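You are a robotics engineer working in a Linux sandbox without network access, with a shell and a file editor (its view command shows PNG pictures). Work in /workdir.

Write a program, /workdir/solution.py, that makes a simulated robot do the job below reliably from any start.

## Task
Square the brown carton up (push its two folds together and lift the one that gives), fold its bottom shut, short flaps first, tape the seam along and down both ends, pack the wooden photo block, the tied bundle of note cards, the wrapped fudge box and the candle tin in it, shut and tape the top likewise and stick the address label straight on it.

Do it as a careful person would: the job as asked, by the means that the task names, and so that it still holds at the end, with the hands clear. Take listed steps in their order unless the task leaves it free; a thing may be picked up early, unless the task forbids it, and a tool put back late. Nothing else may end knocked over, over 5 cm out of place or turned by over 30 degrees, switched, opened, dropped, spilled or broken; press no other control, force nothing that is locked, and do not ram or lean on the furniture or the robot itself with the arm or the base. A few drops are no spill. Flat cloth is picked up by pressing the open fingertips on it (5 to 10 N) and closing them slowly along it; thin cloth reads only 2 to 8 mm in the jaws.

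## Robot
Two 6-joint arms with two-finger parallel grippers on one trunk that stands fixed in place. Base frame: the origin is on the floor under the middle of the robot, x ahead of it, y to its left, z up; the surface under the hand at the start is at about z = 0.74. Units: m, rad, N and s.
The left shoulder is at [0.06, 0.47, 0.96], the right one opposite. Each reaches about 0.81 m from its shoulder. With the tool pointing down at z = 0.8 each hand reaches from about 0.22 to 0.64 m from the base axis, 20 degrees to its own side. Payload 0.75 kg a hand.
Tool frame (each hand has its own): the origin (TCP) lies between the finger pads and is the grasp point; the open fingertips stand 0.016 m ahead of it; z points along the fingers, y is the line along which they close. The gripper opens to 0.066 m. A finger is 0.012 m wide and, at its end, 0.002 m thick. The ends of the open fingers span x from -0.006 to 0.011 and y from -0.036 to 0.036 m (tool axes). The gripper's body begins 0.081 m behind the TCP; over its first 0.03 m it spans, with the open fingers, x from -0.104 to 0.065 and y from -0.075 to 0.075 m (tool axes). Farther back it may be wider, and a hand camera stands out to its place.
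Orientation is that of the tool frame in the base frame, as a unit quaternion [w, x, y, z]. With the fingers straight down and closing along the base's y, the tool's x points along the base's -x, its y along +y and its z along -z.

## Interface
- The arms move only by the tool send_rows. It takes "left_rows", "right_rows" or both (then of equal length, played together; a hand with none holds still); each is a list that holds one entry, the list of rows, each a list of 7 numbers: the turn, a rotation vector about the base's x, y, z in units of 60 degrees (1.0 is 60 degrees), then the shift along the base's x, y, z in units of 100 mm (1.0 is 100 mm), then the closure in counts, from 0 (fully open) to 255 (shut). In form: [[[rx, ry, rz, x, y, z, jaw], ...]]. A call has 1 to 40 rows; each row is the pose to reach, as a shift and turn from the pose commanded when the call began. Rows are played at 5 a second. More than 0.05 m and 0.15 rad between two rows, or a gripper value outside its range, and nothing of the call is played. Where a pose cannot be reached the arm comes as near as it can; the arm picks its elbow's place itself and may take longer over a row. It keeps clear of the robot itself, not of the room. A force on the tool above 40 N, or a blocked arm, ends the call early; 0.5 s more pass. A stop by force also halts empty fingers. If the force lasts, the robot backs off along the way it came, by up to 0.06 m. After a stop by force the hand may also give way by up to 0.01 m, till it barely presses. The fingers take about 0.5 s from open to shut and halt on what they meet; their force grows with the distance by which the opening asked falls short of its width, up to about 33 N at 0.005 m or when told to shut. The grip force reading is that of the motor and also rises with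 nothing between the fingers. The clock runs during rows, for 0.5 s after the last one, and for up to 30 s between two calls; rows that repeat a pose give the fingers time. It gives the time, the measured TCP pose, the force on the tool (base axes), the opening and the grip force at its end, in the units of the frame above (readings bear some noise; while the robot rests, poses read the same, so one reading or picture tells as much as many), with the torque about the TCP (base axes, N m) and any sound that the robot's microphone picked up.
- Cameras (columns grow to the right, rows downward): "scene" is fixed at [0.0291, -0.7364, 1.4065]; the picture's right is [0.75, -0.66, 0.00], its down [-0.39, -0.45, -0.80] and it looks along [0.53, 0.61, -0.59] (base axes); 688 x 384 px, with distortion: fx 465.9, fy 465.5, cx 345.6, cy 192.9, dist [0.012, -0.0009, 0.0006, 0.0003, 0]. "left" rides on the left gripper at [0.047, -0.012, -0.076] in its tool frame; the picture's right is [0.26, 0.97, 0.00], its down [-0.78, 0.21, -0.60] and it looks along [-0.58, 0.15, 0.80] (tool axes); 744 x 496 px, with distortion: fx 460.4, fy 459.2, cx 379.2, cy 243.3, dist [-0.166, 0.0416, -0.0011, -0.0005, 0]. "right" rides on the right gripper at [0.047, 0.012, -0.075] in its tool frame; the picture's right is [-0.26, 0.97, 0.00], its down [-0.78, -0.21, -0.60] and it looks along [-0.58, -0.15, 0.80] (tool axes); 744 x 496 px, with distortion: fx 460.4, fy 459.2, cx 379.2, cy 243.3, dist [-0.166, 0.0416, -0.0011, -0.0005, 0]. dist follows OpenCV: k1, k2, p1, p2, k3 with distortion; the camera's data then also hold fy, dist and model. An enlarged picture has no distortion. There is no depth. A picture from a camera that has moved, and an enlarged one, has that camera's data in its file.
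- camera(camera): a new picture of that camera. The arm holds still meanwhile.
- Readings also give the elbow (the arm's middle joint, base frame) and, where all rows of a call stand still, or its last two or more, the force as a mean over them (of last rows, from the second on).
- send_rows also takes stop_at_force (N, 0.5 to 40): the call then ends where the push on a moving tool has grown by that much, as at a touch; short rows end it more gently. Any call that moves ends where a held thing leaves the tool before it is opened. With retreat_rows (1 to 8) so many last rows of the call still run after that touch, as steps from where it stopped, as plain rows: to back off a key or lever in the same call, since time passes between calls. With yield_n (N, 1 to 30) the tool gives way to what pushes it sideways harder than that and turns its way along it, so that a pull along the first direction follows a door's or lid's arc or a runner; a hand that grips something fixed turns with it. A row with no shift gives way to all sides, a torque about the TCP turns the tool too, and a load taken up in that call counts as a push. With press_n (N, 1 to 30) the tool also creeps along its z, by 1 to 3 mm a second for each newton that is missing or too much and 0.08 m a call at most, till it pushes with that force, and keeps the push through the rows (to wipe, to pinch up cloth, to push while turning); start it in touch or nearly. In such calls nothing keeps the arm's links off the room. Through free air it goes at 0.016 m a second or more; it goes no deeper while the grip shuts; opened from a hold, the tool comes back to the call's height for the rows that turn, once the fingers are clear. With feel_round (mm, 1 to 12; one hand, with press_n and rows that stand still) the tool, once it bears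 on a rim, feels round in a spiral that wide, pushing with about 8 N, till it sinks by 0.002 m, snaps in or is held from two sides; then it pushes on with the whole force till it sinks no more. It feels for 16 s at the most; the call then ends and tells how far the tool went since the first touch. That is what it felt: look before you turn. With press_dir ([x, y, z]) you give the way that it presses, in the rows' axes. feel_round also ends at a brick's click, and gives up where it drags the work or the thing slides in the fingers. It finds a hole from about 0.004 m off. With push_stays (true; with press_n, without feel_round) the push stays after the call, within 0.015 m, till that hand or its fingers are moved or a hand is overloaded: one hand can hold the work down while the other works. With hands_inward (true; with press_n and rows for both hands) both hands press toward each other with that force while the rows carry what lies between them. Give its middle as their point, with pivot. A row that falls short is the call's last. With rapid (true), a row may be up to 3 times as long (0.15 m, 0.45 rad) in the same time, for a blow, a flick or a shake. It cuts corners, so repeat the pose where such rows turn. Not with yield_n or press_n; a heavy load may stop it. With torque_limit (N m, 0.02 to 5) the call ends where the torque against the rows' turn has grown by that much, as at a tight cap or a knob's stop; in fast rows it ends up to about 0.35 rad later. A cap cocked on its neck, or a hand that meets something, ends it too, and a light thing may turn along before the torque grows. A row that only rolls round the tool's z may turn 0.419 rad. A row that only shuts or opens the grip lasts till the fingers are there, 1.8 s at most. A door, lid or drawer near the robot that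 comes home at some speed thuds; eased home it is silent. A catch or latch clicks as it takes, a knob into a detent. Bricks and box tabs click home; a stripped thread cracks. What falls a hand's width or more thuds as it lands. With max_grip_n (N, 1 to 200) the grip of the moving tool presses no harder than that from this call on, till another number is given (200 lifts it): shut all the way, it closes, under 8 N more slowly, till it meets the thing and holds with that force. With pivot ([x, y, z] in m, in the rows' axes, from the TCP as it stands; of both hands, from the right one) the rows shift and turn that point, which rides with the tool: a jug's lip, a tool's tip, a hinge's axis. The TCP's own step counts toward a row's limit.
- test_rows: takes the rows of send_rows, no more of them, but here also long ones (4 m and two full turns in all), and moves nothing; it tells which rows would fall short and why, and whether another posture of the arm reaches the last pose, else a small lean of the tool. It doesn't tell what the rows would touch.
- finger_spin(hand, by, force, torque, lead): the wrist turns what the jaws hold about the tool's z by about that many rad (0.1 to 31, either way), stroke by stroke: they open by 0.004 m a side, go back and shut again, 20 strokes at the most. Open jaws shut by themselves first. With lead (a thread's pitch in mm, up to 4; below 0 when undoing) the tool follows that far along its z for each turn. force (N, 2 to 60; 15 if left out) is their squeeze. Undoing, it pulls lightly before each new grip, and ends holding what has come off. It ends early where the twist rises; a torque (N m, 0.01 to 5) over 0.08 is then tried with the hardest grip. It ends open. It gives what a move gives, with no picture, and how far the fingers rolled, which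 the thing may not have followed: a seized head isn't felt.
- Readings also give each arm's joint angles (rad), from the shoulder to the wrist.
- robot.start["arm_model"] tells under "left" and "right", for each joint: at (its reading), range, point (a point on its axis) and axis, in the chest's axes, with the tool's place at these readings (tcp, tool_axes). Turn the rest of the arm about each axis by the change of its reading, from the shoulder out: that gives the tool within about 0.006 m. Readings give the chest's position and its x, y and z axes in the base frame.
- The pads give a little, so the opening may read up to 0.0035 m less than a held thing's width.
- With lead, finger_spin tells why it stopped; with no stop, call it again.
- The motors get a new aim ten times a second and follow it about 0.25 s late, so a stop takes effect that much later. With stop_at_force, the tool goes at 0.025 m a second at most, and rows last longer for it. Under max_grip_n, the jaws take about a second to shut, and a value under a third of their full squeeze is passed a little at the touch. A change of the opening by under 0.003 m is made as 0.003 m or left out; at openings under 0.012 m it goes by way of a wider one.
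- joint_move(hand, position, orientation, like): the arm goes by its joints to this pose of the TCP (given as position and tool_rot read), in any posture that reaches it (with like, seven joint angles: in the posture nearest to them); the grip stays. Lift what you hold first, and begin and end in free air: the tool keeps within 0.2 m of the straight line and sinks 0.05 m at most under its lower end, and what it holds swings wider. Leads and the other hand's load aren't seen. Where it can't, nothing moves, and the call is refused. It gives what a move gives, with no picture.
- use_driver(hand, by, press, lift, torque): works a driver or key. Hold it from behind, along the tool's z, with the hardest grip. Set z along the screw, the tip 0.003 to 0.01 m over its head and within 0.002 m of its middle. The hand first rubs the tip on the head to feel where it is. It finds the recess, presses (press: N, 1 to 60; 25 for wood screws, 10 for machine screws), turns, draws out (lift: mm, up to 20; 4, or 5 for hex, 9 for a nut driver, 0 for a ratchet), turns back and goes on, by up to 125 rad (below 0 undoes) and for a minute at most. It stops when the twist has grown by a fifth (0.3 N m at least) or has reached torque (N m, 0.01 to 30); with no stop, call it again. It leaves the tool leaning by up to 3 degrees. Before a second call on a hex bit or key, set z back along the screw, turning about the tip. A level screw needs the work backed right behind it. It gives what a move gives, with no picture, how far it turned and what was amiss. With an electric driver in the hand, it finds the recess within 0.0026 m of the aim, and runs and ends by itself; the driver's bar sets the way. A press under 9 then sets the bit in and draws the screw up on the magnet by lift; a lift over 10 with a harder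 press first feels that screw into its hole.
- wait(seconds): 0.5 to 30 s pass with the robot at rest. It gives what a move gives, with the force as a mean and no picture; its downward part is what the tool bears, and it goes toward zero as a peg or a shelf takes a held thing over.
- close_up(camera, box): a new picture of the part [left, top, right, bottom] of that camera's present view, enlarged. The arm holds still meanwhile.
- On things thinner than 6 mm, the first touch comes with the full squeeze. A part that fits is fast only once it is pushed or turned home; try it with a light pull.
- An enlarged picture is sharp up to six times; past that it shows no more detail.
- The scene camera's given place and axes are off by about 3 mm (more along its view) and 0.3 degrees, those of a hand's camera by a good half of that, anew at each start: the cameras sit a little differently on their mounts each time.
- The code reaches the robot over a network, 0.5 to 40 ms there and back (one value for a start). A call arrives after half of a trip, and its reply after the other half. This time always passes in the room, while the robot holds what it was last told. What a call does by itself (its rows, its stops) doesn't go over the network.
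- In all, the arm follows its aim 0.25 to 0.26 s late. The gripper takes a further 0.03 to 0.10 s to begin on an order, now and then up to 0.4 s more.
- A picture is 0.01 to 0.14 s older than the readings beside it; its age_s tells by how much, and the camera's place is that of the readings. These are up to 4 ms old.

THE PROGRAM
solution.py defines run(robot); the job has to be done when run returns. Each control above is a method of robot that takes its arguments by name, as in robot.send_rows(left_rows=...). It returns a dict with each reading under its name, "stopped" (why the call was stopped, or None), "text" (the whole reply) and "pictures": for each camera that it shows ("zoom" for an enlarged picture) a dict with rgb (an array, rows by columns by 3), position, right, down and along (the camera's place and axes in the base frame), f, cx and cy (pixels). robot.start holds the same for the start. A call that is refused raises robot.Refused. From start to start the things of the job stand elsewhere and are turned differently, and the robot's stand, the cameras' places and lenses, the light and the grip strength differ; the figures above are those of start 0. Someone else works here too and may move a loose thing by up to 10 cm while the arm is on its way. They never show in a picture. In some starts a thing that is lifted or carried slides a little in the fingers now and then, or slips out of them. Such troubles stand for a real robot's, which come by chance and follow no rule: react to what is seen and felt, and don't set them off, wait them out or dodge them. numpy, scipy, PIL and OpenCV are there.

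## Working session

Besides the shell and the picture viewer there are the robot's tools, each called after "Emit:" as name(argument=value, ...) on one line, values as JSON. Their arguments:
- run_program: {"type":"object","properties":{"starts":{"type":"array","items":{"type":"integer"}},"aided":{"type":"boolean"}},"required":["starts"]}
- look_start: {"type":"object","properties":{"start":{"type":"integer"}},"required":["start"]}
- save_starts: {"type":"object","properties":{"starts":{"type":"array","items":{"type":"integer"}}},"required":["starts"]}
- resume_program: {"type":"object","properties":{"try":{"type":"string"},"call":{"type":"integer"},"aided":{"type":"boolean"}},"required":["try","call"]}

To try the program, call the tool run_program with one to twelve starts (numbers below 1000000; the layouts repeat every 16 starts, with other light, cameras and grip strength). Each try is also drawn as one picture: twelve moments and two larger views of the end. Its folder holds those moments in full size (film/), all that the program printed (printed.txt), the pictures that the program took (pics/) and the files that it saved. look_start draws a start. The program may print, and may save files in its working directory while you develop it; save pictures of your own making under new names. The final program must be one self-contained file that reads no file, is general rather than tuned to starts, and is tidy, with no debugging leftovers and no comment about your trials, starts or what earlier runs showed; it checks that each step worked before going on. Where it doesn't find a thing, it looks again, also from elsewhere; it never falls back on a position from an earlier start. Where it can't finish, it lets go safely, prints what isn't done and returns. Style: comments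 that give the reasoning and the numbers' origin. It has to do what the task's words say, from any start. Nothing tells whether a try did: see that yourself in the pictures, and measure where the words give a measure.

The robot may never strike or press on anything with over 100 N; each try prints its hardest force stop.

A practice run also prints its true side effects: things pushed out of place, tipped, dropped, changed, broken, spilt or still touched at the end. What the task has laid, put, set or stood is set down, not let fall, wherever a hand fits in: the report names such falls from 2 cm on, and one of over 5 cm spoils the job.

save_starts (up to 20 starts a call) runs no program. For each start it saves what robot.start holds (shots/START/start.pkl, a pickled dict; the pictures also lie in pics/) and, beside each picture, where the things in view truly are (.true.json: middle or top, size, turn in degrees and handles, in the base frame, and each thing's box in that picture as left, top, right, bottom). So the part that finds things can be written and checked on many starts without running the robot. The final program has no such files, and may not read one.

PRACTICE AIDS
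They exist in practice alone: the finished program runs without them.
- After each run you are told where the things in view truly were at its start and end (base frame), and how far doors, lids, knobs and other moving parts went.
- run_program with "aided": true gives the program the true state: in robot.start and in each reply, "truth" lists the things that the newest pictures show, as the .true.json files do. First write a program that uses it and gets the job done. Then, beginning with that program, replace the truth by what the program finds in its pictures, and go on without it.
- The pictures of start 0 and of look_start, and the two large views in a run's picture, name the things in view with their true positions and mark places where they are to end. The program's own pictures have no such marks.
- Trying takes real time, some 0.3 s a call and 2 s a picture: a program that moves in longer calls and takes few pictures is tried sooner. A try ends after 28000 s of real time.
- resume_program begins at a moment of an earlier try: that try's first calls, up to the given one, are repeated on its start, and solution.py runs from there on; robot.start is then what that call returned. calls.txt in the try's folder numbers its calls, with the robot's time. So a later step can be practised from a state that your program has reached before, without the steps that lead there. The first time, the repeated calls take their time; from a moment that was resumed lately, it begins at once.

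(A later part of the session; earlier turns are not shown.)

```bash
cd /workdir; cat src/f_sight.py src/g_things.py
```

```text
# Colours as steps from the table's grey in the plane (log R/G, log B/G), where light and shadow look alike:
# the step's direction and spread in degrees, and the lengths at which it begins to count, counts fully, is too long.
PAINTS = {"card": (-57, 14, 0.10, 0.22, 0.8), "mint": (-147, 28, 0.03, 0.10, 0.5), "pink": (15, 25, 0.06, 0.16, 0.7),
          "purple": (62, 20, 0.08, 0.30, 1.6), "photo": (-96, 16, 0.08, 0.30, 2.0), "red": (-4, 16, 0.25, 0.60, 2.5),
          "orange": (-66, 16, 0.55, 0.85, 2.5), "slate": (120, 30, 0.015, 0.05, 0.25)}


def sample(image, uv, fill=0.0):
    """The image's values at the pixels uv."""
    flat = np.clip(uv, -9, 9999).astype(np.float32).reshape(-1, 2)
    rows = np.resize(flat, (len(flat) // 500 + 1, 500, 2))  # remap takes no side over 32767
    out = cv2.remap(image, rows, None, cv2.INTER_LINEAR, borderValue=(fill,) * 3)
    return out.reshape((-1,) + image.shape[2:])[:len(flat)].reshape(uv.shape[:-1] + image.shape[2:])


class Picture:
    """A view made ready for searching. `grey` is the table's colour in that camera, `hidden_by` what is in the way."""

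    def __init__(self, view, grey=(0, 0), hidden_by=()):
        self.view, self.eye, self.hidden_by = view, view.T[:3, 3], list(hidden_by)
        self.image = cv2.GaussianBlur(view.rgb.astype(np.float32), (0, 0), 0.8)
        free = ~finger_mask(view, 8) if view.arm else np.ones((view.h, view.w), bool)
        self.free = cv2.erode(free.astype(np.float32), np.ones((5, 5)), borderValue=0)
        log = np.log(cv2.GaussianBlur(self.image, (0, 0), 1.0) + 4)
        self.light = log[..., 1] - np.median(log[..., 1][free])
        self.chroma = log[..., ::2] - log[..., 1:2] - np.float32(grey)
        self.paints = {}

    def paint(self, name):
        """How much each pixel looks like that paint, 0 to 1."""
        if name not in self.paints:
            length = np.linalg.norm(self.chroma, axis=2)
            if name == "light":
                like = np.clip((self.light + 1.4) / 1.7, 0, 1)
            elif name == "edge":
                layers = np.dstack([self.light, 1.5 * self.chroma])
                slope = np.linalg.norm(np.dstack(np.gradient(layers, axis=(0, 1))), axis=2)
                like = cv2.GaussianBlur(np.clip(slope / 0.05 - 0.4, 0, 1), (0, 0), 1.5)
            else:
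                way, spread, some, full, most = PAINTS[name]
                off = wrap(np.arctan2(self.chroma[..., 1], self.chroma[..., 0]) / DEG - way, 360) / spread
                like = np.exp(-off ** 4 / 2) * np.interp(length, (some, full, most, most * 1.2), (0, 1, 1, 0))
            self.paints[name] = like.astype(np.float32)
        return self.paints[name]

    def pixels(self, points):
        """Where the points show, and whether they do."""
        uv = self.view.project(points)
        seen = (sample(self.free, uv) > 0.99) & ((points - self.eye) @ self.view.T[:3, 2] > 0.03)
        for solid in self.hidden_by:
            seen &= ~solid.hides(self.eye, points.reshape(-1, 3)).reshape(seen.shape)
        return uv, seen

    def contrast(self, ends, reach):
        """For pieces of line in the picture: their normals, and the edge strength at offsets along these."""
        along = ends[:, 1] - ends[:, 0]
        normal = np.c_[-along[:, 1], along[:, 0]] / (np.linalg.norm(along, axis=1, keepdims=True) + 1e-9)
        offsets = np.arange(-reach - 1, reach + 1.01, 0.5)
        points = ends[:, :1] + along[:, None] * np.linspace(0.1, 0.9, 7)[:, None]
        uv = points[:, :, None] + normal[:, None, None] * offsets[:, None]
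        # Averaging along the piece wipes out grain and print. Steps count relative to the brightness, so that
        # they are the same in a shadow; a step in colour counts more, as no shadow makes one.
        rgb = sample(self.image, uv).mean(1)
        step = (rgb[:, 4:] - rgb[:, :-4]) / (rgb[:, 4:] + rgb[:, :-4] + 24) * 2
        grey = step.mean(2)
        strength = np.sqrt(grey ** 2 + 4 * ((step - grey[..., None]) ** 2).sum(2))
        return normal, offsets[2:-2], strength * (sample(self.free, uv[:, 3, 2:-2]) > 0.99)


def table_grey(views):
    """The table's colour in these views of one camera: the commonest nearly grey colour at its level."""
    spots = np.stack(np.meshgrid(np.arange(0.3, 0.6, 0.004), np.arange(-0.6, 0.15, 0.004), [TABLE]), -1).reshape(-1, 3)
    colours = []
    for view in views:
        picture = Picture(view)
        uv, seen = picture.pixels(spots)
        colours.append(sample(picture.chroma, uv[seen])[sample(picture.light, uv[seen]) > -0.3])
    counts, r, b = np.histogram2d(*np.concatenate(colours).T, bins=(60, 40), range=((-0.3, 0.3), (-0.22, 0.18)))
    i, j = np.unravel_index(cv2.GaussianBlur(counts, (0, 0), 1.5).argmax(), counts.shape)
    return vec(r[i], b[j]) + 0.005


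def colour_match(pictures, spots, places):
    """For each place (x, y, yaw): how well the spots, a list of (paint, weight, points), look as they should."""
    score = np.zeros(len(places))
    for paint, weight, p in spots:
        points = spread_out(p, places)
        like, count = np.zeros(points.shape[:2]), np.zeros(points.shape[:2])
        for picture in pictures:
            uv, seen = picture.pixels(points)
            like += sample(picture.paint(paint), uv) * seen
            count += seen
        score += weight * like.sum(1) / (count.sum(1) + 0.15 * len(p))  # a place that is barely seen scores little
    return score


def search(pictures, spots, low, high, step):
    """The place between `low` and `high` with the best colour match, on finer and finer grids."""
    low, high, step = vec(*low), vec(*high), vec(*step)
    for _ in range(3):
        axes = [np.linspace(a, b, math.ceil((b - a) / d - 1e-6) + 1) for a, b, d in zip(low, high, step)]
        places = np.stack(np.meshgrid(*axes), -1).reshape(-1, 3)
        score = np.concatenate([colour_match(pictures, spots, places[i:i + 3000]) for i in range(0, len(places), 3000)])
        best = places[score.argmax()]
        low, high, step = best - step * (high > low), best + step * (high > low), step / 2.5
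    return best


def edge_misses(picture, variants, width, only=None, step=0.012):
    """Compare the edges of variants[0], a list of solids, with the picture, out to about `width` (m) beside them.

    Gives for each piece of edge in sight: how far off the picture shows it (pixels), how clearly (0 to 1), the
    width in pixels, and how far it moves in each of the other variants.
    """
    parts = variants[0]
    own = [part.edges(picture.eye, step)[:None if only is None or k in only else 0] / part.half
           for k, part in enumerate(parts)]
    index = np.repeat(np.arange(len(parts)), [len(e) for e in own])
    ends = np.array([np.concatenate([apply(q.T, e * q.half) for q, e in zip(v, own)]) for v in variants])
    uv, seen = picture.pixels(ends[0])
    middle = ends[0].mean(1)
    keep = seen.all(1) & (np.linalg.norm(uv[:, 1] - uv[:, 0], axis=1) > 3)
    for k, part in enumerate(parts):
        keep &= (index == k) | ~part.grown(-0.0005).hides(picture.eye, middle)
    if not keep.any():
        return np.zeros(0), np.zeros(0), np.zeros(0), np.zeros((0, len(variants) - 1))
    sigma = np.maximum(width * picture.view.K[0, 0] / np.linalg.norm(middle[keep] - picture.eye, axis=1), 1.2)
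    normal, offsets, strength = picture.contrast(uv[keep], math.ceil(min(2.5 * sigma.max(), 60)))
    peak = (strength >= np.roll(strength, 1, 1)) & (strength >= np.roll(strength, -1, 1))
    peak[:, [0, -1]] = False
    merit = peak * strength ** 2 / (strength ** 2 + 0.12 ** 2) * np.exp(-(offsets / sigma[:, None]) ** 2 / 2)
    rows, at = np.arange(len(merit)), np.clip(merit.argmax(1), 1, len(offsets) - 2)
    a, b, c = (strength[rows, at + k] for k in (-1, 0, 1))
    miss = offsets[at] + np.clip(0.25 * (c - a) / np.maximum(2 * b - a - c, 1e-6), -0.25, 0.25)
    moved = picture.view.project(ends[:, keep].mean(2))
    return miss, merit[rows, at], sigma, ((moved[1:] - moved[0]) * normal).sum(2).T


def edge_support(pictures, parts, width=0.0012, only=None):
    """The share of the parts' edges in sight that the pictures show; little if few are in sight."""
    merit = np.concatenate([edge_misses(picture, [parts], width, only)[1] for picture in pictures])
    return np.minimum(merit / 0.4, 1).sum() / (len(merit) + 3)


class Fit:
    """Fits the edges of model(p), a list of solids, to pictures, starting at a guess for p with this spread.

    The band in which edges are looked for shrinks from `reach` to about a pixel.
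    """

    def __init__(self, pictures, model, guess, spread, reach=0.006):
        guess, spread = np.array(guess, float), np.array(spread, float)
        self.p = guess.copy()
        for width in np.r_[np.geomspace(reach, 0.0012, 7), 0.0012]:
            variants = [model(self.p)] + [model(self.p + 1e-4 * e) for e in np.eye(len(guess))]
            H, g = np.diag(spread ** -2), (guess - self.p) / spread ** 2
            for picture in pictures:
                miss, merit, sigma, J = edge_misses(picture, variants, width)
                weighted = J.T * merit / sigma ** 2 / 1e-4
                H, g = H + weighted @ J / 1e-4, g + weighted @ miss
            self.p = self.p + np.linalg.solve(H, g)
        self.doubt = np.sqrt(np.diag(np.linalg.inv(H)))
        self.support = edge_support(pictures, model(self.p))


def patch(x0, x1, y0, y1, z, n=5, m=5):
    """An even grid of points on a level rectangle."""
    return np.array([(x, y, z) for x in np.linspace(x0, x1, n) for y in np.linspace(y0, y1, m)])


def ring(x, y, radius, z, n=16):
    return np.array([vec(x, y, z) + radius * heading(a) for a in np.arange(n) * 2 * math.pi / n])


def outline(a, b, z, n=6):
    """Points round a level rectangle with the half sizes a and b."""
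    return np.array([p for s in (-1, 1) for t in np.linspace(-1, 1, 2 * n + 1)[1::2]
                     for p in ((s * a, t * b, z), (t * a, s * b, z))])


class Thing:
    """Something rigid on the table. `parts` and `spots` are in its own axes, with the origin on the table."""

    def __init__(self, name, parts, spots, yaws, grid, least, details=(), clutter=()):
        self.name, self.parts, self.spots, self.yaws, self.grid = name, parts, spots, yaws, grid
        self.least = least  # the edge support and the colour score from which it counts as seen
        self.details = list(details)  # spots that are worth a test only near the thing
        self.clutter = list(clutter)  # parts that stand in the way but show no clean edges
        self.place = None  # x, y, yaw; None while it isn't known to lie on the table

    @property
    def T(self):
        return on_table(*self.place)

    @property
    def solids(self):
        return put(self.parts + self.clutter, self.T)

    def check(self, pictures, place, reach=0.006):
        """Whether the pictures show the thing at about this place; if so, its exact place is noted."""
        turn = 0.1 if self.yaws[1] > self.yaws[0] else 1e-4
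        fit = Fit(pictures, lambda p: put(self.parts, on_table(*p)), place, (0.01, 0.01, turn), reach)
        return self.accept(fit, colour_match(pictures, self.spots, fit.p[None])[0])

    def accept(self, fit, colour):
        seen = fit.support > self.least[0] and colour > self.least[1]
        if seen:
            self.place = fit.p
        return seen

    def find(self, pictures, low, high):
        """The same for anywhere between two corners."""
        step, turn = self.grid
        place = search(pictures, self.spots, (*low, self.yaws[0]), (*high, self.yaws[1]), (step, step, turn))
        if self.details:
            place = search(pictures, self.spots + self.details, (*place[:2] - 0.02, self.yaws[0]),
                           (*place[:2] + 0.02, self.yaws[1]), (0.004, 0.004, 9 * DEG))
        return self.check(pictures, place, step / 4)


class Ware(Thing):
    """A thing to pack; its x runs across its narrow side. Without a length it is round."""

    def __init__(self, name, width, length, height, paint, least):
        self.width, self.height, self.round = width, height, length is None
        self.grip_level = height - (0.012 if height < 0.03 else 0.014)
        a, b = width / 2, (length or width) / 2
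        self.bay = block(-a - 0.018, a + 0.018, -0.015, 0.015, 0, height)  # with the room that the fingers need
        if self.round:
            part, yaws, details = drum(0, 0, a, 0, height), (0, 0), [("edge", 1, ring(0, 0, a, height))]
            spots = [(paint, 1, ring(0, 0, 0.65 * a, height, 10)), (paint, -0.5, ring(0, 0, a + 0.012, height, 10))]
        else:
            part, yaws = block(-a, a, -b, b, 0, height), (-90 * DEG, 90 * DEG)
            spots = [(paint, 1, patch(-0.6 * a, 0.6 * a, -0.7 * b, 0.7 * b, height, 2, 4)),
                     (paint, -0.5, outline(a + 0.012, b + 0.012, height, 2))]
            details = [("edge", 1.5, outline(a, b, height)), ("edge", -0.7, outline(a + 0.009, b + 0.009, height / 2))]
        super().__init__(name, [part], spots, yaws, (0.012, 60 * DEG), (0.55, least), details)


def wares():
    """In the order of packing. Only a part of the photo is of one colour."""
    return [Ware("photo block", 0.054, 0.076, 0.024, "photo", 0.04), Ware("note cards", 0.052, 0.074, 0.020, "mint", 0.3),
            Ware("fudge box", 0.050, 0.068, 0.034, "pink", 0.3), Ware("candle tin", 0.052, None, 0.035, "purple", 0.3)]


def flat_carton():
    """Its x runs from the left fold to the right one; the bottom flaps lie toward -y, the robot's side."""
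    spots = [("card", 1, np.r_[outline(0.155, 0.105, 0.006, 4), patch(-0.08, 0.08, -0.04, 0.04, 0.006, 2, 2)]),
             ("card", -1, outline(0.185, 0.133, 0.004, 4))]
    parts = [block(-0.171, 0.171, -0.048, 0.048, 0, 0.007), block(-0.169, 0.169, -0.119, 0.119, 0, 0.0069)]
    return Thing("flat carton", parts, spots, (-140 * DEG, -40 * DEG), (0.025, 12 * DEG), (0.3, 0.6))


GUN_AXIS = 0.029  # height of the lying gun's middle plane


def tape_gun():
    """The origin is under the roller, x points from the handle to the roller, y to the side of the tape roll."""
    parts = [block(-0.294, -0.167, 0.021, 0.042, 0.012, 0.046), drum(-0.1055, 0.060, 0.054, 0.005, 0.054),
             drum(0, 0, 0.012, 0.004, 0.054)]
    spots = [("red", 1, ring(-0.1055, 0.060, 0.025, 0.055, 8)), ("orange", 1, ring(-0.1055, 0.060, 0.046, 0.054, 10)),
             ("red", 1, patch(-0.285, -0.175, 0.028, 0.035, 0.046, 6, 2)),
             ("red", -0.5, patch(-0.285, -0.175, 0.0, 0.063, 0.03, 4, 2))]
    return Thing("tape gun", parts, spots, (-60 * DEG, 60 * DEG), (0.016, 10 * DEG), (0.55, 1.8),
                 clutter=[block(-0.18, 0.0, 0.0, 0.06, 0, 0.054)])


LABEL_LEVEL = 0.075


def address_label():
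    """The label on its feeder; x runs along it, from the end that stands out."""
    z = LABEL_LEVEL
    rim = np.r_[patch(-0.01, 0.075, -0.049, 0.049, z, 5, 2), patch(0.072, 0.072, -0.03, 0.03, z, 1, 4)]
    inner = patch(-0.045, 0.045, -0.03, 0.03, z, 5, 3)
    spots = [("light", 1, inner), ("light", -1, rim), ("slate", 1, rim), ("slate", -0.5, inner)]
    details = [("edge", 1, outline(0.057, 0.038, z)), ("light", 1, outline(0.054, 0.035, z))]
    return Thing("address label", [block(-0.057, 0.057, -0.038, 0.038, z - 0.0004, z)], spots, (-60 * DEG, 60 * DEG),
                 (0.012, 12 * DEG), (0.52, 0.6), details, [block(-0.034, 0.086, -0.06, 0.06, 0, z - 0.001)])


def straight_edge(pictures, low, high, span, across):
    """Find a long straight edge at the table's level that crosses the axis `across` (0 or 1) between low and high.

    Gives where it crosses, in the middle of the span.
    """
    places, along = np.arange(low, high, 0.002), np.linspace(*span, 14)
    slopes = np.arange(-4, 4.1, 0.5) * DEG
    points = np.zeros((len(slopes), len(places), len(along), 3)) + TABLE
    points[..., across] = places[:, None] + slopes[:, None, None] * (along - along.mean())
    points[..., 1 - across] = along
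    step, count = 0, 0
    for picture in pictures:
        (a, seen_a), (b, seen_b) = (picture.pixels(points + s * 0.003 * np.eye(3)[across]) for s in (-1, 1))
        seen = seen_a & seen_b & (sample(picture.paint("card"), b if across == 0 else a) < 0.3)
        step = step + np.clip(sample(picture.light, b) - sample(picture.light, a), -0.25, 0.25) * seen
        count = count + seen
    score = step.sum(2) / (count.sum(2) + 10) * (1 if across == 0 else -1)
    return places[np.unravel_index(score.argmax(), score.shape)[1]], score.max() / 0.25


CARD = 0.0035  # the card's thickness
LONG, WIDE = 0.1 + CARD / 2, 0.07 + CARD / 2  # from the box's middle to the middle planes of its walls
FLAP = 0.07
RIM_BOTTOM_UP, RIM_UPRIGHT = 0.167, 0.098  # height of the long flaps' creases; the short ones' lie 4 mm lower


class Box:
    """The squared carton, standing. Its x runs along the seam, toward the robot's right."""

    name = "box"

    def __init__(self, place, rim, flaps=(0, 0, 0, 0)):
        self.place, self.rim = vec(*place), rim
        self.corner = 90 * DEG  # angle from the long walls to the short ones
        self.flaps = vec(*flaps) * DEG  # inward angles of the upper flaps at -x, +x (short) and -y, +y (long)

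    @property
    def T(self):
        return on_table(*self.place)

    @property
    def top(self):
        return self.rim + CARD / 2

    @property
    def state(self):
        return np.r_[self.place, self.corner, self.flaps]

    @property
    def parts(self):
        return self.model(np.r_[0, 0, 0, self.state[3:]], 0)

    @property
    def solids(self):
        return self.model(self.state)

    def model(self, p, level=TABLE):
        """The four walls, then their flaps."""
        u, v = X * LONG, heading(p[3]) * WIDE
        walls, flaps = [], []
        for middle, along, hinge, angle in zip((-u, u, -v, v), (-v, v, u, -u), self.rim - vec(4, 4, 0, 0) / 1e3, p[4:]):
            F = pose((p[0], p[1], level), rot_z(p[2])) @ pose(middle + Z * hinge, rot_z(math.atan2(along[1], along[0])))
            half = np.linalg.norm(along)
            walls.append(block(-half, half, -CARD / 2, CARD / 2, -hinge, 0).moved(F))
            flaps.append(block(CARD - half, half - CARD, -CARD / 2, CARD / 2, 0, FLAP).moved(F @ pose(R=rot_x(-angle))))
        return walls + flaps

    def find(self, pictures, within, loose=()):
        """Whether the box shows up to `within` from where it is thought to be; if so, its state is noted.

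        The flaps in `loose` may be 40 degrees off.
        """
        spread = np.r_[0.01, 0.01, 0.1, 0.1, [0.15 if k in loose else 0.05 for k in range(4)]]
        spots = [("card", 1, np.concatenate([part.grown(-0.004).skin(0.05)[::2] for part in self.parts]))]
        span = vec(within, within, 0.15 + 3 * within)
        place = search(pictures, spots, self.place - span, self.place + span, (0.014, 0.014, 0.12))
        fits = [Fit(pictures, self.model, np.r_[p, self.state[3:]], spread, 0.008) for p in (self.place, place)]
        state = max(fits, key=lambda fit: fit.support).p
        for k in loose:
            tries = [np.r_[state[:4 + k], self.flaps[k] + a, state[5 + k:]] for a in np.arange(-40, 41, 4) * DEG]
            state = max(tries, key=lambda p: edge_support(pictures, self.model(p), 0.0025, [4 + k]))
        fits.append(Fit(pictures, self.model, state, spread, 0.004))
        return self.accept(max(fits, key=lambda fit: fit.support))

    def accept(self, fit):
        if fit.support > 0.45:
            self.place, self.corner, self.flaps = fit.p[:3], fit.p[3], fit.p[4:]
        return fit.support > 0.45
```

```bash
cd /workdir; cat src/h_bench.py src/i_carry.py
```

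```text
GAP = 0.025  # what a travelling arm keeps clear: for the tracking error, cut corners and the models' roughness
EASE = 0.15  # rad from the joint limits; the command lies up to 0.1 rad beyond the pose under a push
TRUNK = [block(-0.1, 0.11, -0.4, 0.4, 0.86, 1.0), block(-0.1, 0.1, -0.1, 0.1, 0, 0.9)]

Hand = collections.namedtuple("Hand", "arm T width flip", defaults=(SHUT, False))


def gate(flip):
    """Joint angles high up, ahead of the shoulder, at which the wrist can change the way it is bent."""
    return vec(0, -0.4, 1.7, 0, -0.35 if flip else 0.35, 0)


class Sweep:
    """The room that a step takes with these hands and solids, and how well the arms reach their poses."""

    def __init__(self, hands, solids=()):
        self.hands, self.solids = list(hands), list(solids)

    def __add__(self, other):
        return Sweep(self.hands + other.hands, self.solids + other.solids)

    def points(self):
        return np.concatenate([h.arm.skin(h.arm.chain.ik(h.T, h.flip), h.width) for h in self.hands] +
                              [solid.skin(0.025) for solid in self.solids])

    @property
    def low(self):
        """The points at which a ware would be in the way; the tallest is 0.035 m high."""
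        return self.points[self.points[:, 2] < TABLE + 0.047]

    def merit(self, solids, gap=GAP, ease=EASE):
        """1 with reach and room to spare, below 0 without."""
        merit = 1.0
        for h in self.hands:
            merit = min(merit, h.arm.ease(h.T, h.flip) / ease)
            if merit < 0:
                return merit
        return min(merit, clearance(self.points, solids, gap) / gap)


def choose(options, merit, what):
    """Of the pairs (cost, option), the option whose merit exceeds its cost by most."""
    best, top = None, -math.inf
    for cost, option in sorted(options, key=lambda pair: pair[0]):
        if 1 - cost <= top:
            break
        value = merit(option)
        if value > 0 and value - cost > top:
            best, top = option, value - cost
    if best is None:
        raise Failed(f"there is no room or reach for {what}")
    return best


class Bench(Rig):
    """The robot with what it knows of the table."""

    def __init__(self, robot):
        super().__init__(robot)
        self.wares, self.flat, self.gun, self.label = wares(), flat_carton(), tape_gun(), address_label()
        self.box = None
        self.front = self.edge = None  # x of the table's front edge, y of its left one
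        self.table, self.backdrop = block(0.2, 1.2, -1.3, 0.5, 0.5, TABLE), []
        self.grey = {}  # the table's colour in each hand's camera
        self.spots = {}  # where the carton is to be for each step
        self.wanted = np.zeros((0, 3))  # low points that later steps will sweep

    def other(self, arm):
        return self.right if arm is self.left else self.left

    def solids(self, things):
        return [solid for thing in things if thing and thing.place is not None for solid in thing.solids]

    def fixtures(self, *but):
        """What has to stay where it is."""
        return TRUNK + self.backdrop + self.solids(t for t in (self.gun, self.label) if t not in but)

    def things(self, *but):
        """All that stands on the table."""
        return self.fixtures(*but) + self.solids(t for t in self.wares + [self.flat, self.box] if t not in but)

    def room(self, arm):
        return self.things() + [self.table] + self.other(arm).solids

    def route(self, arm, start, end):
        """Joint angles, from start (left out) to end, between which straight joint moves keep clear of the room."""
        solids, width = self.room(arm), max(arm.jaw, round(arm.width, 3))
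        ends = [(arm.chain.fk(q), clearance(arm.skin(q, width), solids, GAP)) for q in (start, end)]

        def clear(q):
            # Where an end lies nearer than GAP to something, the way has only to gain room from there.
            p = arm.chain.fk(q)[:3, 3]
            need = min(GAP, *(room + 0.15 * np.linalg.norm(p - T[:3, 3]) for T, room in ends)) - 0.003
            return clearance(arm.skin(q, width), solids, GAP) >= need

        vias = [arm.chain.ik(PARK[arm.side]), gate(start[4] < 0)]
        for q, (T, _) in zip((start, end), ends):
            back = unit((arm.chain.shoulder - T[:3, 3]) * vec(1, 1, 0))
            moves = [Z * up + way for up in (0, 0.04, 0.1, 0.2) for way in (0 * Z, -0.06 * T[:3, 2], 0.1 * back)]
            vias += [arm.chain.ik(shifted(T, d), q[4] < 0) for d in moves[1:]]
            vias += [q - vec(0, lift, 0, 0, 0, 0) for lift in (0.2, 0.5)]
        nodes = np.array([start, end] + [q for q in vias if arm.chain.margin(q) > 0.05 and q[4] * start[4] > 0])
        places = np.array([arm.chain.fk(q)[:3, 3] for q in nodes])
        cost = 0.1 + joint_gap(nodes[:, None], nodes) + 3 * np.linalg.norm(places[:, None] - places, axis=2)
        passed = set()
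        while True:
            toward = shortest_path(cost, indices=1, return_predecessors=True)[1]
            if toward[0] < 0:
                raise Failed(f"the {arm.side} arm finds no free way")
            way = [0]
            while way[-1] != 1:
                way.append(toward[way[-1]])
            for leg in zip(way, way[1:]):
                if leg not in passed and not all(map(clear, joint_line(*nodes[list(leg)], 0.06))):
                    cost[leg] = cost[leg[::-1]] = math.inf
                    break
                passed.add(leg)
            else:
                return nodes[way[1:]]

    def travel(self, arm, T, flip=False, jaw=None):
        """Through free air to the pose T."""
        end = arm.chain.ik(T, flip)
        if end is None:
            raise Failed(f"the {arm.side} arm can't reach {np.round(T[:3, 3], 3)}")
        if flip != arm.flip:
            self.travel(arm, arm.chain.fk(gate(arm.flip)), arm.flip)
            self.jump(arm, gate(flip))
        for q in self.route(arm, arm.q_goal, end):
            self.swing(arm, arm.chain.fk(q))
        if jaw is not None and jaw != arm.jaw:
            self.grip(arm, jaw)

    def park(self, *arms):
        for arm in arms or self.arms:
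            if gap(arm.goal, PARK[arm.side])[0] > 0.01:
                self.travel(arm, PARK[arm.side], jaw=OPEN)

    def picture(self, arm, subject):
        """A picture from where the hand is, with all that may hide the subject."""
        return Picture(self.look(arm), self.grey[arm.side], self.other(arm).solids + self.things(subject)[len(TRUNK):])

    def view(self, arms, subject, target, way, distance):
        """A picture of the target from about this direction and distance, by the arm that does it best."""
        spokes = aim(way, X + Y)
        options = [(off / 90 + abs(far - 1) + abs(roll) / 900 + 0.2 * k, (arm, eye, roll * DEG))
                   for k, arm in enumerate(arms) for far in (1, 0.85, 1.2) for roll in range(-120, 121, 40)
                   for off in (0, 12, 25, 40) for turn in range(0, 360 if off else 1, 45)
                   for eye in [target + far * distance * spokes @ rot_z(turn * DEG) @ rot_y(off * DEG) @ Z]]
        rooms = {arm: self.room(arm) for arm in arms}
        near = target + ring(0, 0, 0.2 * distance, 0, 8)

        def merit(option):
            arm, eye, roll = option
            hidden = np.any([solid.hides(eye, near) for solid in self.other(arm).solids], axis=0).mean()
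            return Sweep([Hand(arm, eye_pose(arm, eye, target, roll), OPEN)]).merit(rooms[arm], 0.035) - hidden

        arm, eye, roll = choose(options, merit, f"a look at the {subject.name}")
        self.travel(arm, eye_pose(arm, eye, target, roll), jaw=OPEN)
        return self.picture(arm, subject)

    def nearer_first(self, point):
        return sorted((arm for arm in self.arms if not arm.thing),
                      key=lambda arm: np.linalg.norm(point - arm.chain.shoulder))

    def seek(self, thing):
        """Look for a thing that isn't where it was, from one new place after another."""
        middle, pictures = apply(thing.T, thing.parts[0].T[:3, 3]), []
        for k, aside in enumerate([(0, 0), (0, 0.1), (0, -0.1), (0.08, 0), (-0.08, 0)]):
            target = middle + vec(*aside, 0)
            pictures.append(self.view(self.nearer_first(target), thing, target, vec(-0.3, 3 * aside[1], 1), 0.36))
            reach = 0.14 + 0.04 * k
            if thing.find(pictures, thing.place[:2] - reach, thing.place[:2] + reach):
                return
        raise Failed(f"the {thing.name} can't be found")

    def confirm(self, thing, *pictures):
        """Take the thing's exact place from the pictures. If it has moved, find it and have the step begin anew."""
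        before = thing.T
        if not thing.check(pictures, thing.place):
            if not thing.find(pictures, thing.place[:2] - 0.05, thing.place[:2] + 0.05):
                self.seek(thing)
            raise Moved(f"the {thing.name} keeps moving")
        if gap(before, thing.T)[0] > 0.012:
            raise Moved(f"the {thing.name} keeps moving")

    def see_box(self, within=0.02, loose=(), arms=None):
        """Fit the box to a picture from either side, and to more if these don't show it."""
        box, pictures = self.box, []
        middle = apply(box.T, Z * box.rim)
        for k, way in enumerate([(-0.5, -0.5, 1), (-0.4, 0.6, 1), (-0.8, 0, 1), (0, 0, 1)]):
            able = arms or self.nearer_first(middle + 2 * Y * way[1])
            pictures.append(self.view(able, box, middle, vec(*way), 0.36 if k < 2 else 0.42))
            if k and box.find(pictures, within if k == 1 else 0.12, loose):
                return pictures
        raise Failed("the box can't be made out")

    def feel(self, arm, way, most=0.03):
        """Go on in small steps until the fingers meet something: the tool then stays 3 mm behind its goal."""
        free = arm.lag @ way
        for _ in range(round(most / 0.0025)):
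            self.shift(arm, 0.0025 * way)
            if free - arm.lag @ way > 0.003:
                return
        raise Failed(f"the {arm.side} hand doesn't meet what it feels for")

    def hold(self, arm, thing, grasp, load):
        """From now on the thing rides with the hand."""
        arm.carry(thing, grasp, load)
        arm.held_width, thing.place = arm.width, None

    def check_grip(self, arm):
        if arm.width < arm.held_width - 0.008:
            raise Failed(f"the {arm.thing.name} has slipped from the fingers")

    def release(self, arm, jaw):
        arm.thing.place = place_of(arm.goal @ inv(arm.grasp))
        arm.carry()
        self.grip(arm, jaw, max_grip_n=200)

    def attempt(self, action, *args, tries=3):
        """Do an action that begins with a look, and do it again if it goes wrong."""
        while True:
            try:
                return action(self, *args)
            except Failed as why:
                tries -= 0.4 if isinstance(why, Moved) else 1
                if tries <= 0:
                    raise
                self.recover(why)

    def recover(self, why):
        """Stop pushing, and make sure that the commanded poses are known again."""
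        for arm in self.arms:
            arm.push, arm.push_at = np.zeros(3), vec(0, 0, TIP)
            if arm.astray:
                self.jump(arm, arm.q - vec(0, 0.05, 0, 0, 0, 0))


# Camera places as for the calibration, in a row over the table.
SURVEY_EYES = {"left": [(0.36, 0.33, 1.17, 0), (0.36, 0.2, 1.17, 0), (0.36, 0.07, 1.17, 0)],
               "right": [(0.36, -0.12, 1.2, 0), (0.36, -0.3, 1.2, 10), (0.36, -0.48, 1.2, -20), (0.36, -0.64, 1.2, 0)]}


def survey(bench):
    """Calibrate the arms and find the table and all the things."""
    slanted, steep = calibrate(bench), []
    for moved in ((0, 0, 0, 0), (-0.04, 0, -0.05, 20), (0.04, 0, -0.08, -20)):
        eyes = {side: np.add(places, moved) for side, places in SURVEY_EYES.items()}
        steep += tour(bench, eyes, lambda eye: vec(eye[0] + 0.05, eye[1], TABLE))
        bench.grey = {arm.side: table_grey([view for view in steep if view.arm is arm]) for arm in bench.arms}
        above, aside = ([Picture(view, bench.grey[view.arm.side]) for view in views] for views in (steep, slanted))
        missing = find_things(bench, above, above + aside)
        if not missing:
            return
    raise Failed(f"the {missing} can't be found")


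def find_things(bench, above, around):
    """Returns the name of something that the pictures don't show, if there is any."""
    front, clear = straight_edge(above, 0.18, 0.36, (-0.55, 0.12), 0)
    edge, also = straight_edge(around, 0.05, 0.55, (front + 0.02, front + 0.35), 1)
    back, too = straight_edge(around, front + 0.3, front + 0.5, (edge - 0.68, edge - 0.38), 0)
    if min(clear, also, too) < 0.2:
        return "table's edge"
    # The leaflet, 0.42 m wide, stands on the line `back` and leans away by 36 degrees. Other things stand behind it.
    leaflet = block(-0.012, 0.03, -0.25, 0.25, 0, 0.33).moved(pose((back, edge - 0.525, TABLE), rot_y(36 * DEG)))
    bench.front, bench.edge = front, edge
    bench.backdrop = [leaflet, block(back + 0.06, 1.2, -1.3, 0.6, TABLE, TABLE + 0.2)]
    areas = [(ware, above, (front, -0.25), (back, edge)) for ware in bench.wares]
    areas += [(bench.flat, above, (front + 0.05, -0.45), (back - 0.08, 0.05)),
              (bench.gun, above, (front + 0.22, -0.85), (back + 0.08, -0.28)),
              (bench.label, around, (front + 0.22, -0.2), (back + 0.04, edge - 0.05))]
    missing = [thing.name for thing, *area in areas if thing.place is None and not thing.find(*area)]
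    return missing and missing[0]


def touch_table(bench):
    """The cameras leave the height open by some 4 mm; each hand feels the table to settle it."""
    for arm in bench.arms:
        side = 1 if arm is bench.left else -1
        options = [(abs(x - 0.38) + abs(y - side * 0.1) + lean / 100, hand_at((x, y, TABLE), 0, side * lean, closing))
                   for x in np.arange(bench.front + 0.03, 0.55, 0.02) for y in np.arange(-0.6, bench.edge - 0.03, 0.02)
                   for lean in (0, 12) for closing in (Y, side * X)]
        T = choose(options, lambda T: Sweep([Hand(arm, T)]).merit(bench.things()), "feeling the table")
        bench.travel(arm, shifted(T, 0.05 * Z), jaw=SHUT)
        bench.go(arm, shifted(T, 0.013 * Z), step=0.012)
        bench.feel(arm, -Z)
        arm.chain.shoulder[2] += TABLE - arm.tip[2]
        arm.goal = arm.chain.fk(arm.q_goal)
        bench.shift(arm, 0.06 * Z)
        bench.park(arm)


PEEK = pose((0.045, 0, -0.1))  # from a grasp to where the camera sees the thing clear of the fingers


def grasps(ware):
    """Pairs (cost, tool pose in the ware's axes) for taking it across its narrow side, by its upper part."""
    return [(abs(lean) / 100 + abs(side) / 25, at_tip(Z * ware.grip_level, R))
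            for turn in range(0, 360, 30 if ware.round else 180) for lean in range(-24, 25, 8) for side in (-7, 0, 7)
            for R in [rot_z(turn * DEG) @ aim(-Z, X) @ rot_y(lean * DEG) @ rot_x(side * DEG)]]


def grasp_merit(bench, arm, ware, T):
    """The fingers must keep off what is to stay in place, but may brush a loose neighbour."""
    sweep = Sweep(Hand(arm, P, ware.width + 0.012) for P in (T, shifted(T, 0.035 * Z), T @ PEEK))
    loose = bench.solids(t for t in bench.wares + [bench.flat, bench.box] if t is not ware)
    merit = sweep.merit(bench.fixtures(), 0.012)
    return merit if merit <= 0 else min(merit, (clearance(sweep.points, loose) + 0.003) / 0.01)


def holds_on(bench, ware):
    """The best few ways to take a ware where it lies: pairs (cost, (arm, grasp))."""
    rated = [(cost, grasp_merit(bench, arm, ware, ware.T @ G), (arm, G)) for arm in bench.arms for cost, G in grasps(ware)]
    return sorted(((cost + 1 - merit, hold) for cost, merit, hold in rated if merit > 0), key=lambda p: p[0])[:16]


def pick_up(bench, arm, ware, G):
    bench.park(bench.other(arm))
    bench.travel(arm, ware.T @ G @ PEEK, jaw=OPEN)
    bench.confirm(ware, bench.picture(arm, ware))
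    T = ware.T @ G
    bench.go(arm, shifted(T, 0.03 * Z), jaw=ware.width + 0.012)
    bench.settle(arm)
    bench.go(arm, T, step=0.01)
    if arm.lag[2] < 0.005:
        bench.grip(arm, SHUT, max_grip_n=12)  # 5 times the heaviest ware's need, and too little to dent a box
    if not -0.006 < arm.width - ware.width < 0.004:
        bench.grip(arm, ware.width + 0.012)
        bench.shift(arm, 0.05 * Z)
        raise Failed(f"the fingers miss the {ware.name}")
    bench.hold(arm, ware, G, 0.08)
    bench.shift(arm, 0.03 * Z, step=0.015)


def put_down(bench, arm, T):
    """Lower the held ware to the tool pose T, let go and rise."""
    ware = arm.thing
    bench.go(arm, shifted(T, 0.012 * Z), step=0.015)
    bench.settle(arm)
    bench.go(arm, T, step=0.005)
    bench.check_grip(arm)
    if arm.lag[2] > 0.01:
        raise Failed(f"the {ware.name} comes down on something")
    bench.release(arm, ware.width + 0.008)
    bench.shift(arm, 0.035 * Z, step=0.012)


def move_ware(bench, ware, places, use=lambda place: 1):
    """Take a ware to the best of the pairs (cost, place); use(place) tells how well a place serves."""
    options = [(a + b, (*hold, place)) for a, hold in holds_on(bench, ware) for b, place in places]

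    def merit(option):
        arm, G, place = option
        value = grasp_merit(bench, arm, ware, on_table(*place) @ G)
        return value if value <= 0 else min(value, use(place))

    arm, G, place = choose(options, merit, f"moving the {ware.name}")
    pick_up(bench, arm, ware, G)
    T = on_table(*place) @ G
    bench.travel(arm, shifted(T, 0.03 * Z))
    put_down(bench, arm, T)


def free_places(bench, ware, busy, cost):
    """The best places, by cost(places), for a ware: on the table, off the points `busy` and with room for fingers."""
    places = np.stack(np.meshgrid(np.arange(bench.front + 0.03, 0.62, 0.012), np.arange(-0.3, bench.edge - 0.03, 0.012),
                                  np.arange(0, 180, 45) * DEG), -1).reshape(-1, 3)
    body, bays = (spread_out(part.skin(0.02), places) for part in (ware.parts[0], ware.bay))

    def room(points, solids):
        flat = points.reshape(-1, 3)
        return np.min([solid.distance(flat) for solid in solids], axis=0).reshape(len(places), -1).min(1)

    def off(points):
        return cKDTree(np.r_[points[:, :2], [[9, 9]]]).query(body[..., :2])[0].min(1)

    others = [other for other in bench.wares if other is not ware and other.place is not None]
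    loose = bench.solids(others + [bench.flat, bench.box])
    inside = np.minimum(body[..., 0].min(1) - bench.front, bench.edge - body[..., 1].max(1))
    free = (inside > 0.008) & (off(busy) > 0.016) & (room(body, loose) > 0.008) & (room(body, bench.fixtures()) > 0.02)
    hemmed = room(body, [other.bay.moved(other.T) for other in others] + TRUNK) < 0
    costs = cost(places) + 0.3 * (off(bench.wanted) < 0.02) + 0.3 * (room(bays, loose) < 0) + 0.3 * hemmed
    best = np.flatnonzero(free)[np.argsort(costs[free])]
    # Neighbouring places are alike, so beyond the first few only every fifth is kept.
    return [(costs[i], places[i]) for i in np.r_[best[:20], best[20:300:5]]]


def make_room(bench, sweep):
    """Move the wares that are in the way of a step aside, to the left where they can be."""
    def move_one(bench):
        blocking = [ware for ware in bench.wares if ware.place is not None and clearance(sweep.low, ware.solids) < 0.01]
        if blocking:
            costs = {ware: min([cost for cost, _ in holds_on(bench, ware)], default=9) for ware in blocking}
            ware = min(blocking, key=lambda ware: costs[ware] - 3 * ware.place[1])
            move_ware(bench, ware, free_places(bench, ware, sweep.low, lambda p: 0.5 * (bench.edge - p[:, 1])))
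        return blocking

    for _ in range(10):
        if not bench.attempt(move_one):
            return
    raise Failed("the wares stay in the way")


def plan_shove(bench, thing, place, holds):
    """Plan to slide a thing to a place with one of the holds: pairs (cost, hands in the thing's axes).

    Gives the hands and the stations on the way, and clears that way.
    """
    A, B = thing.T, on_table(*place)
    aside = [shifted(A, d) for d in (0.04 * Y, -0.04 * Y, -0.04 * X)]
    vias = [[], [pose(B[:3, 3], A[:3, :3])], [pose(A[:3, 3], B[:3, :3])]] + [[via] for via in aside]

    def sweep(option):
        hands, stations = option
        way = [A] + [F for a, b in zip([A] + stations, stations) for F in line(a, b, 0.03, 0.15)]
        return Sweep((hand._replace(T=F @ hand.T) for F in way for hand in hands),
                     (part.moved(F) for F in way[1:] for part in thing.parts))

    fixtures = [solid.grown(-0.004) for solid in bench.fixtures()]  # the carton may lie right beside them at first
    options = [(cost + 0.05 * len(via), (hands, via + [B])) for cost, hands in holds for via in vias]
    option = choose(options, lambda option: sweep(option).merit(fixtures, 0.015), f"moving the {thing.name}")
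    make_room(bench, sweep(option))
    return option


def shove(bench, thing, hands, stations):
    """The hands have hold of the thing; slide it through the stations."""
    way = [F for a, b in zip([thing.T] + stations, stations) for F in line(a, b, 0.012, 0.06)]
    bench.play({hand.arm: [F @ hand.T for F in way] for hand in hands})
    bench.settle(*(hand.arm for hand in hands), within=0.004, tries=1)
    thing.place = place_of(way[-1])


def is_at(thing, place):
    distance, angle = gap(thing.T, on_table(*place))
    return distance < 0.012 and angle < 5 * DEG
```

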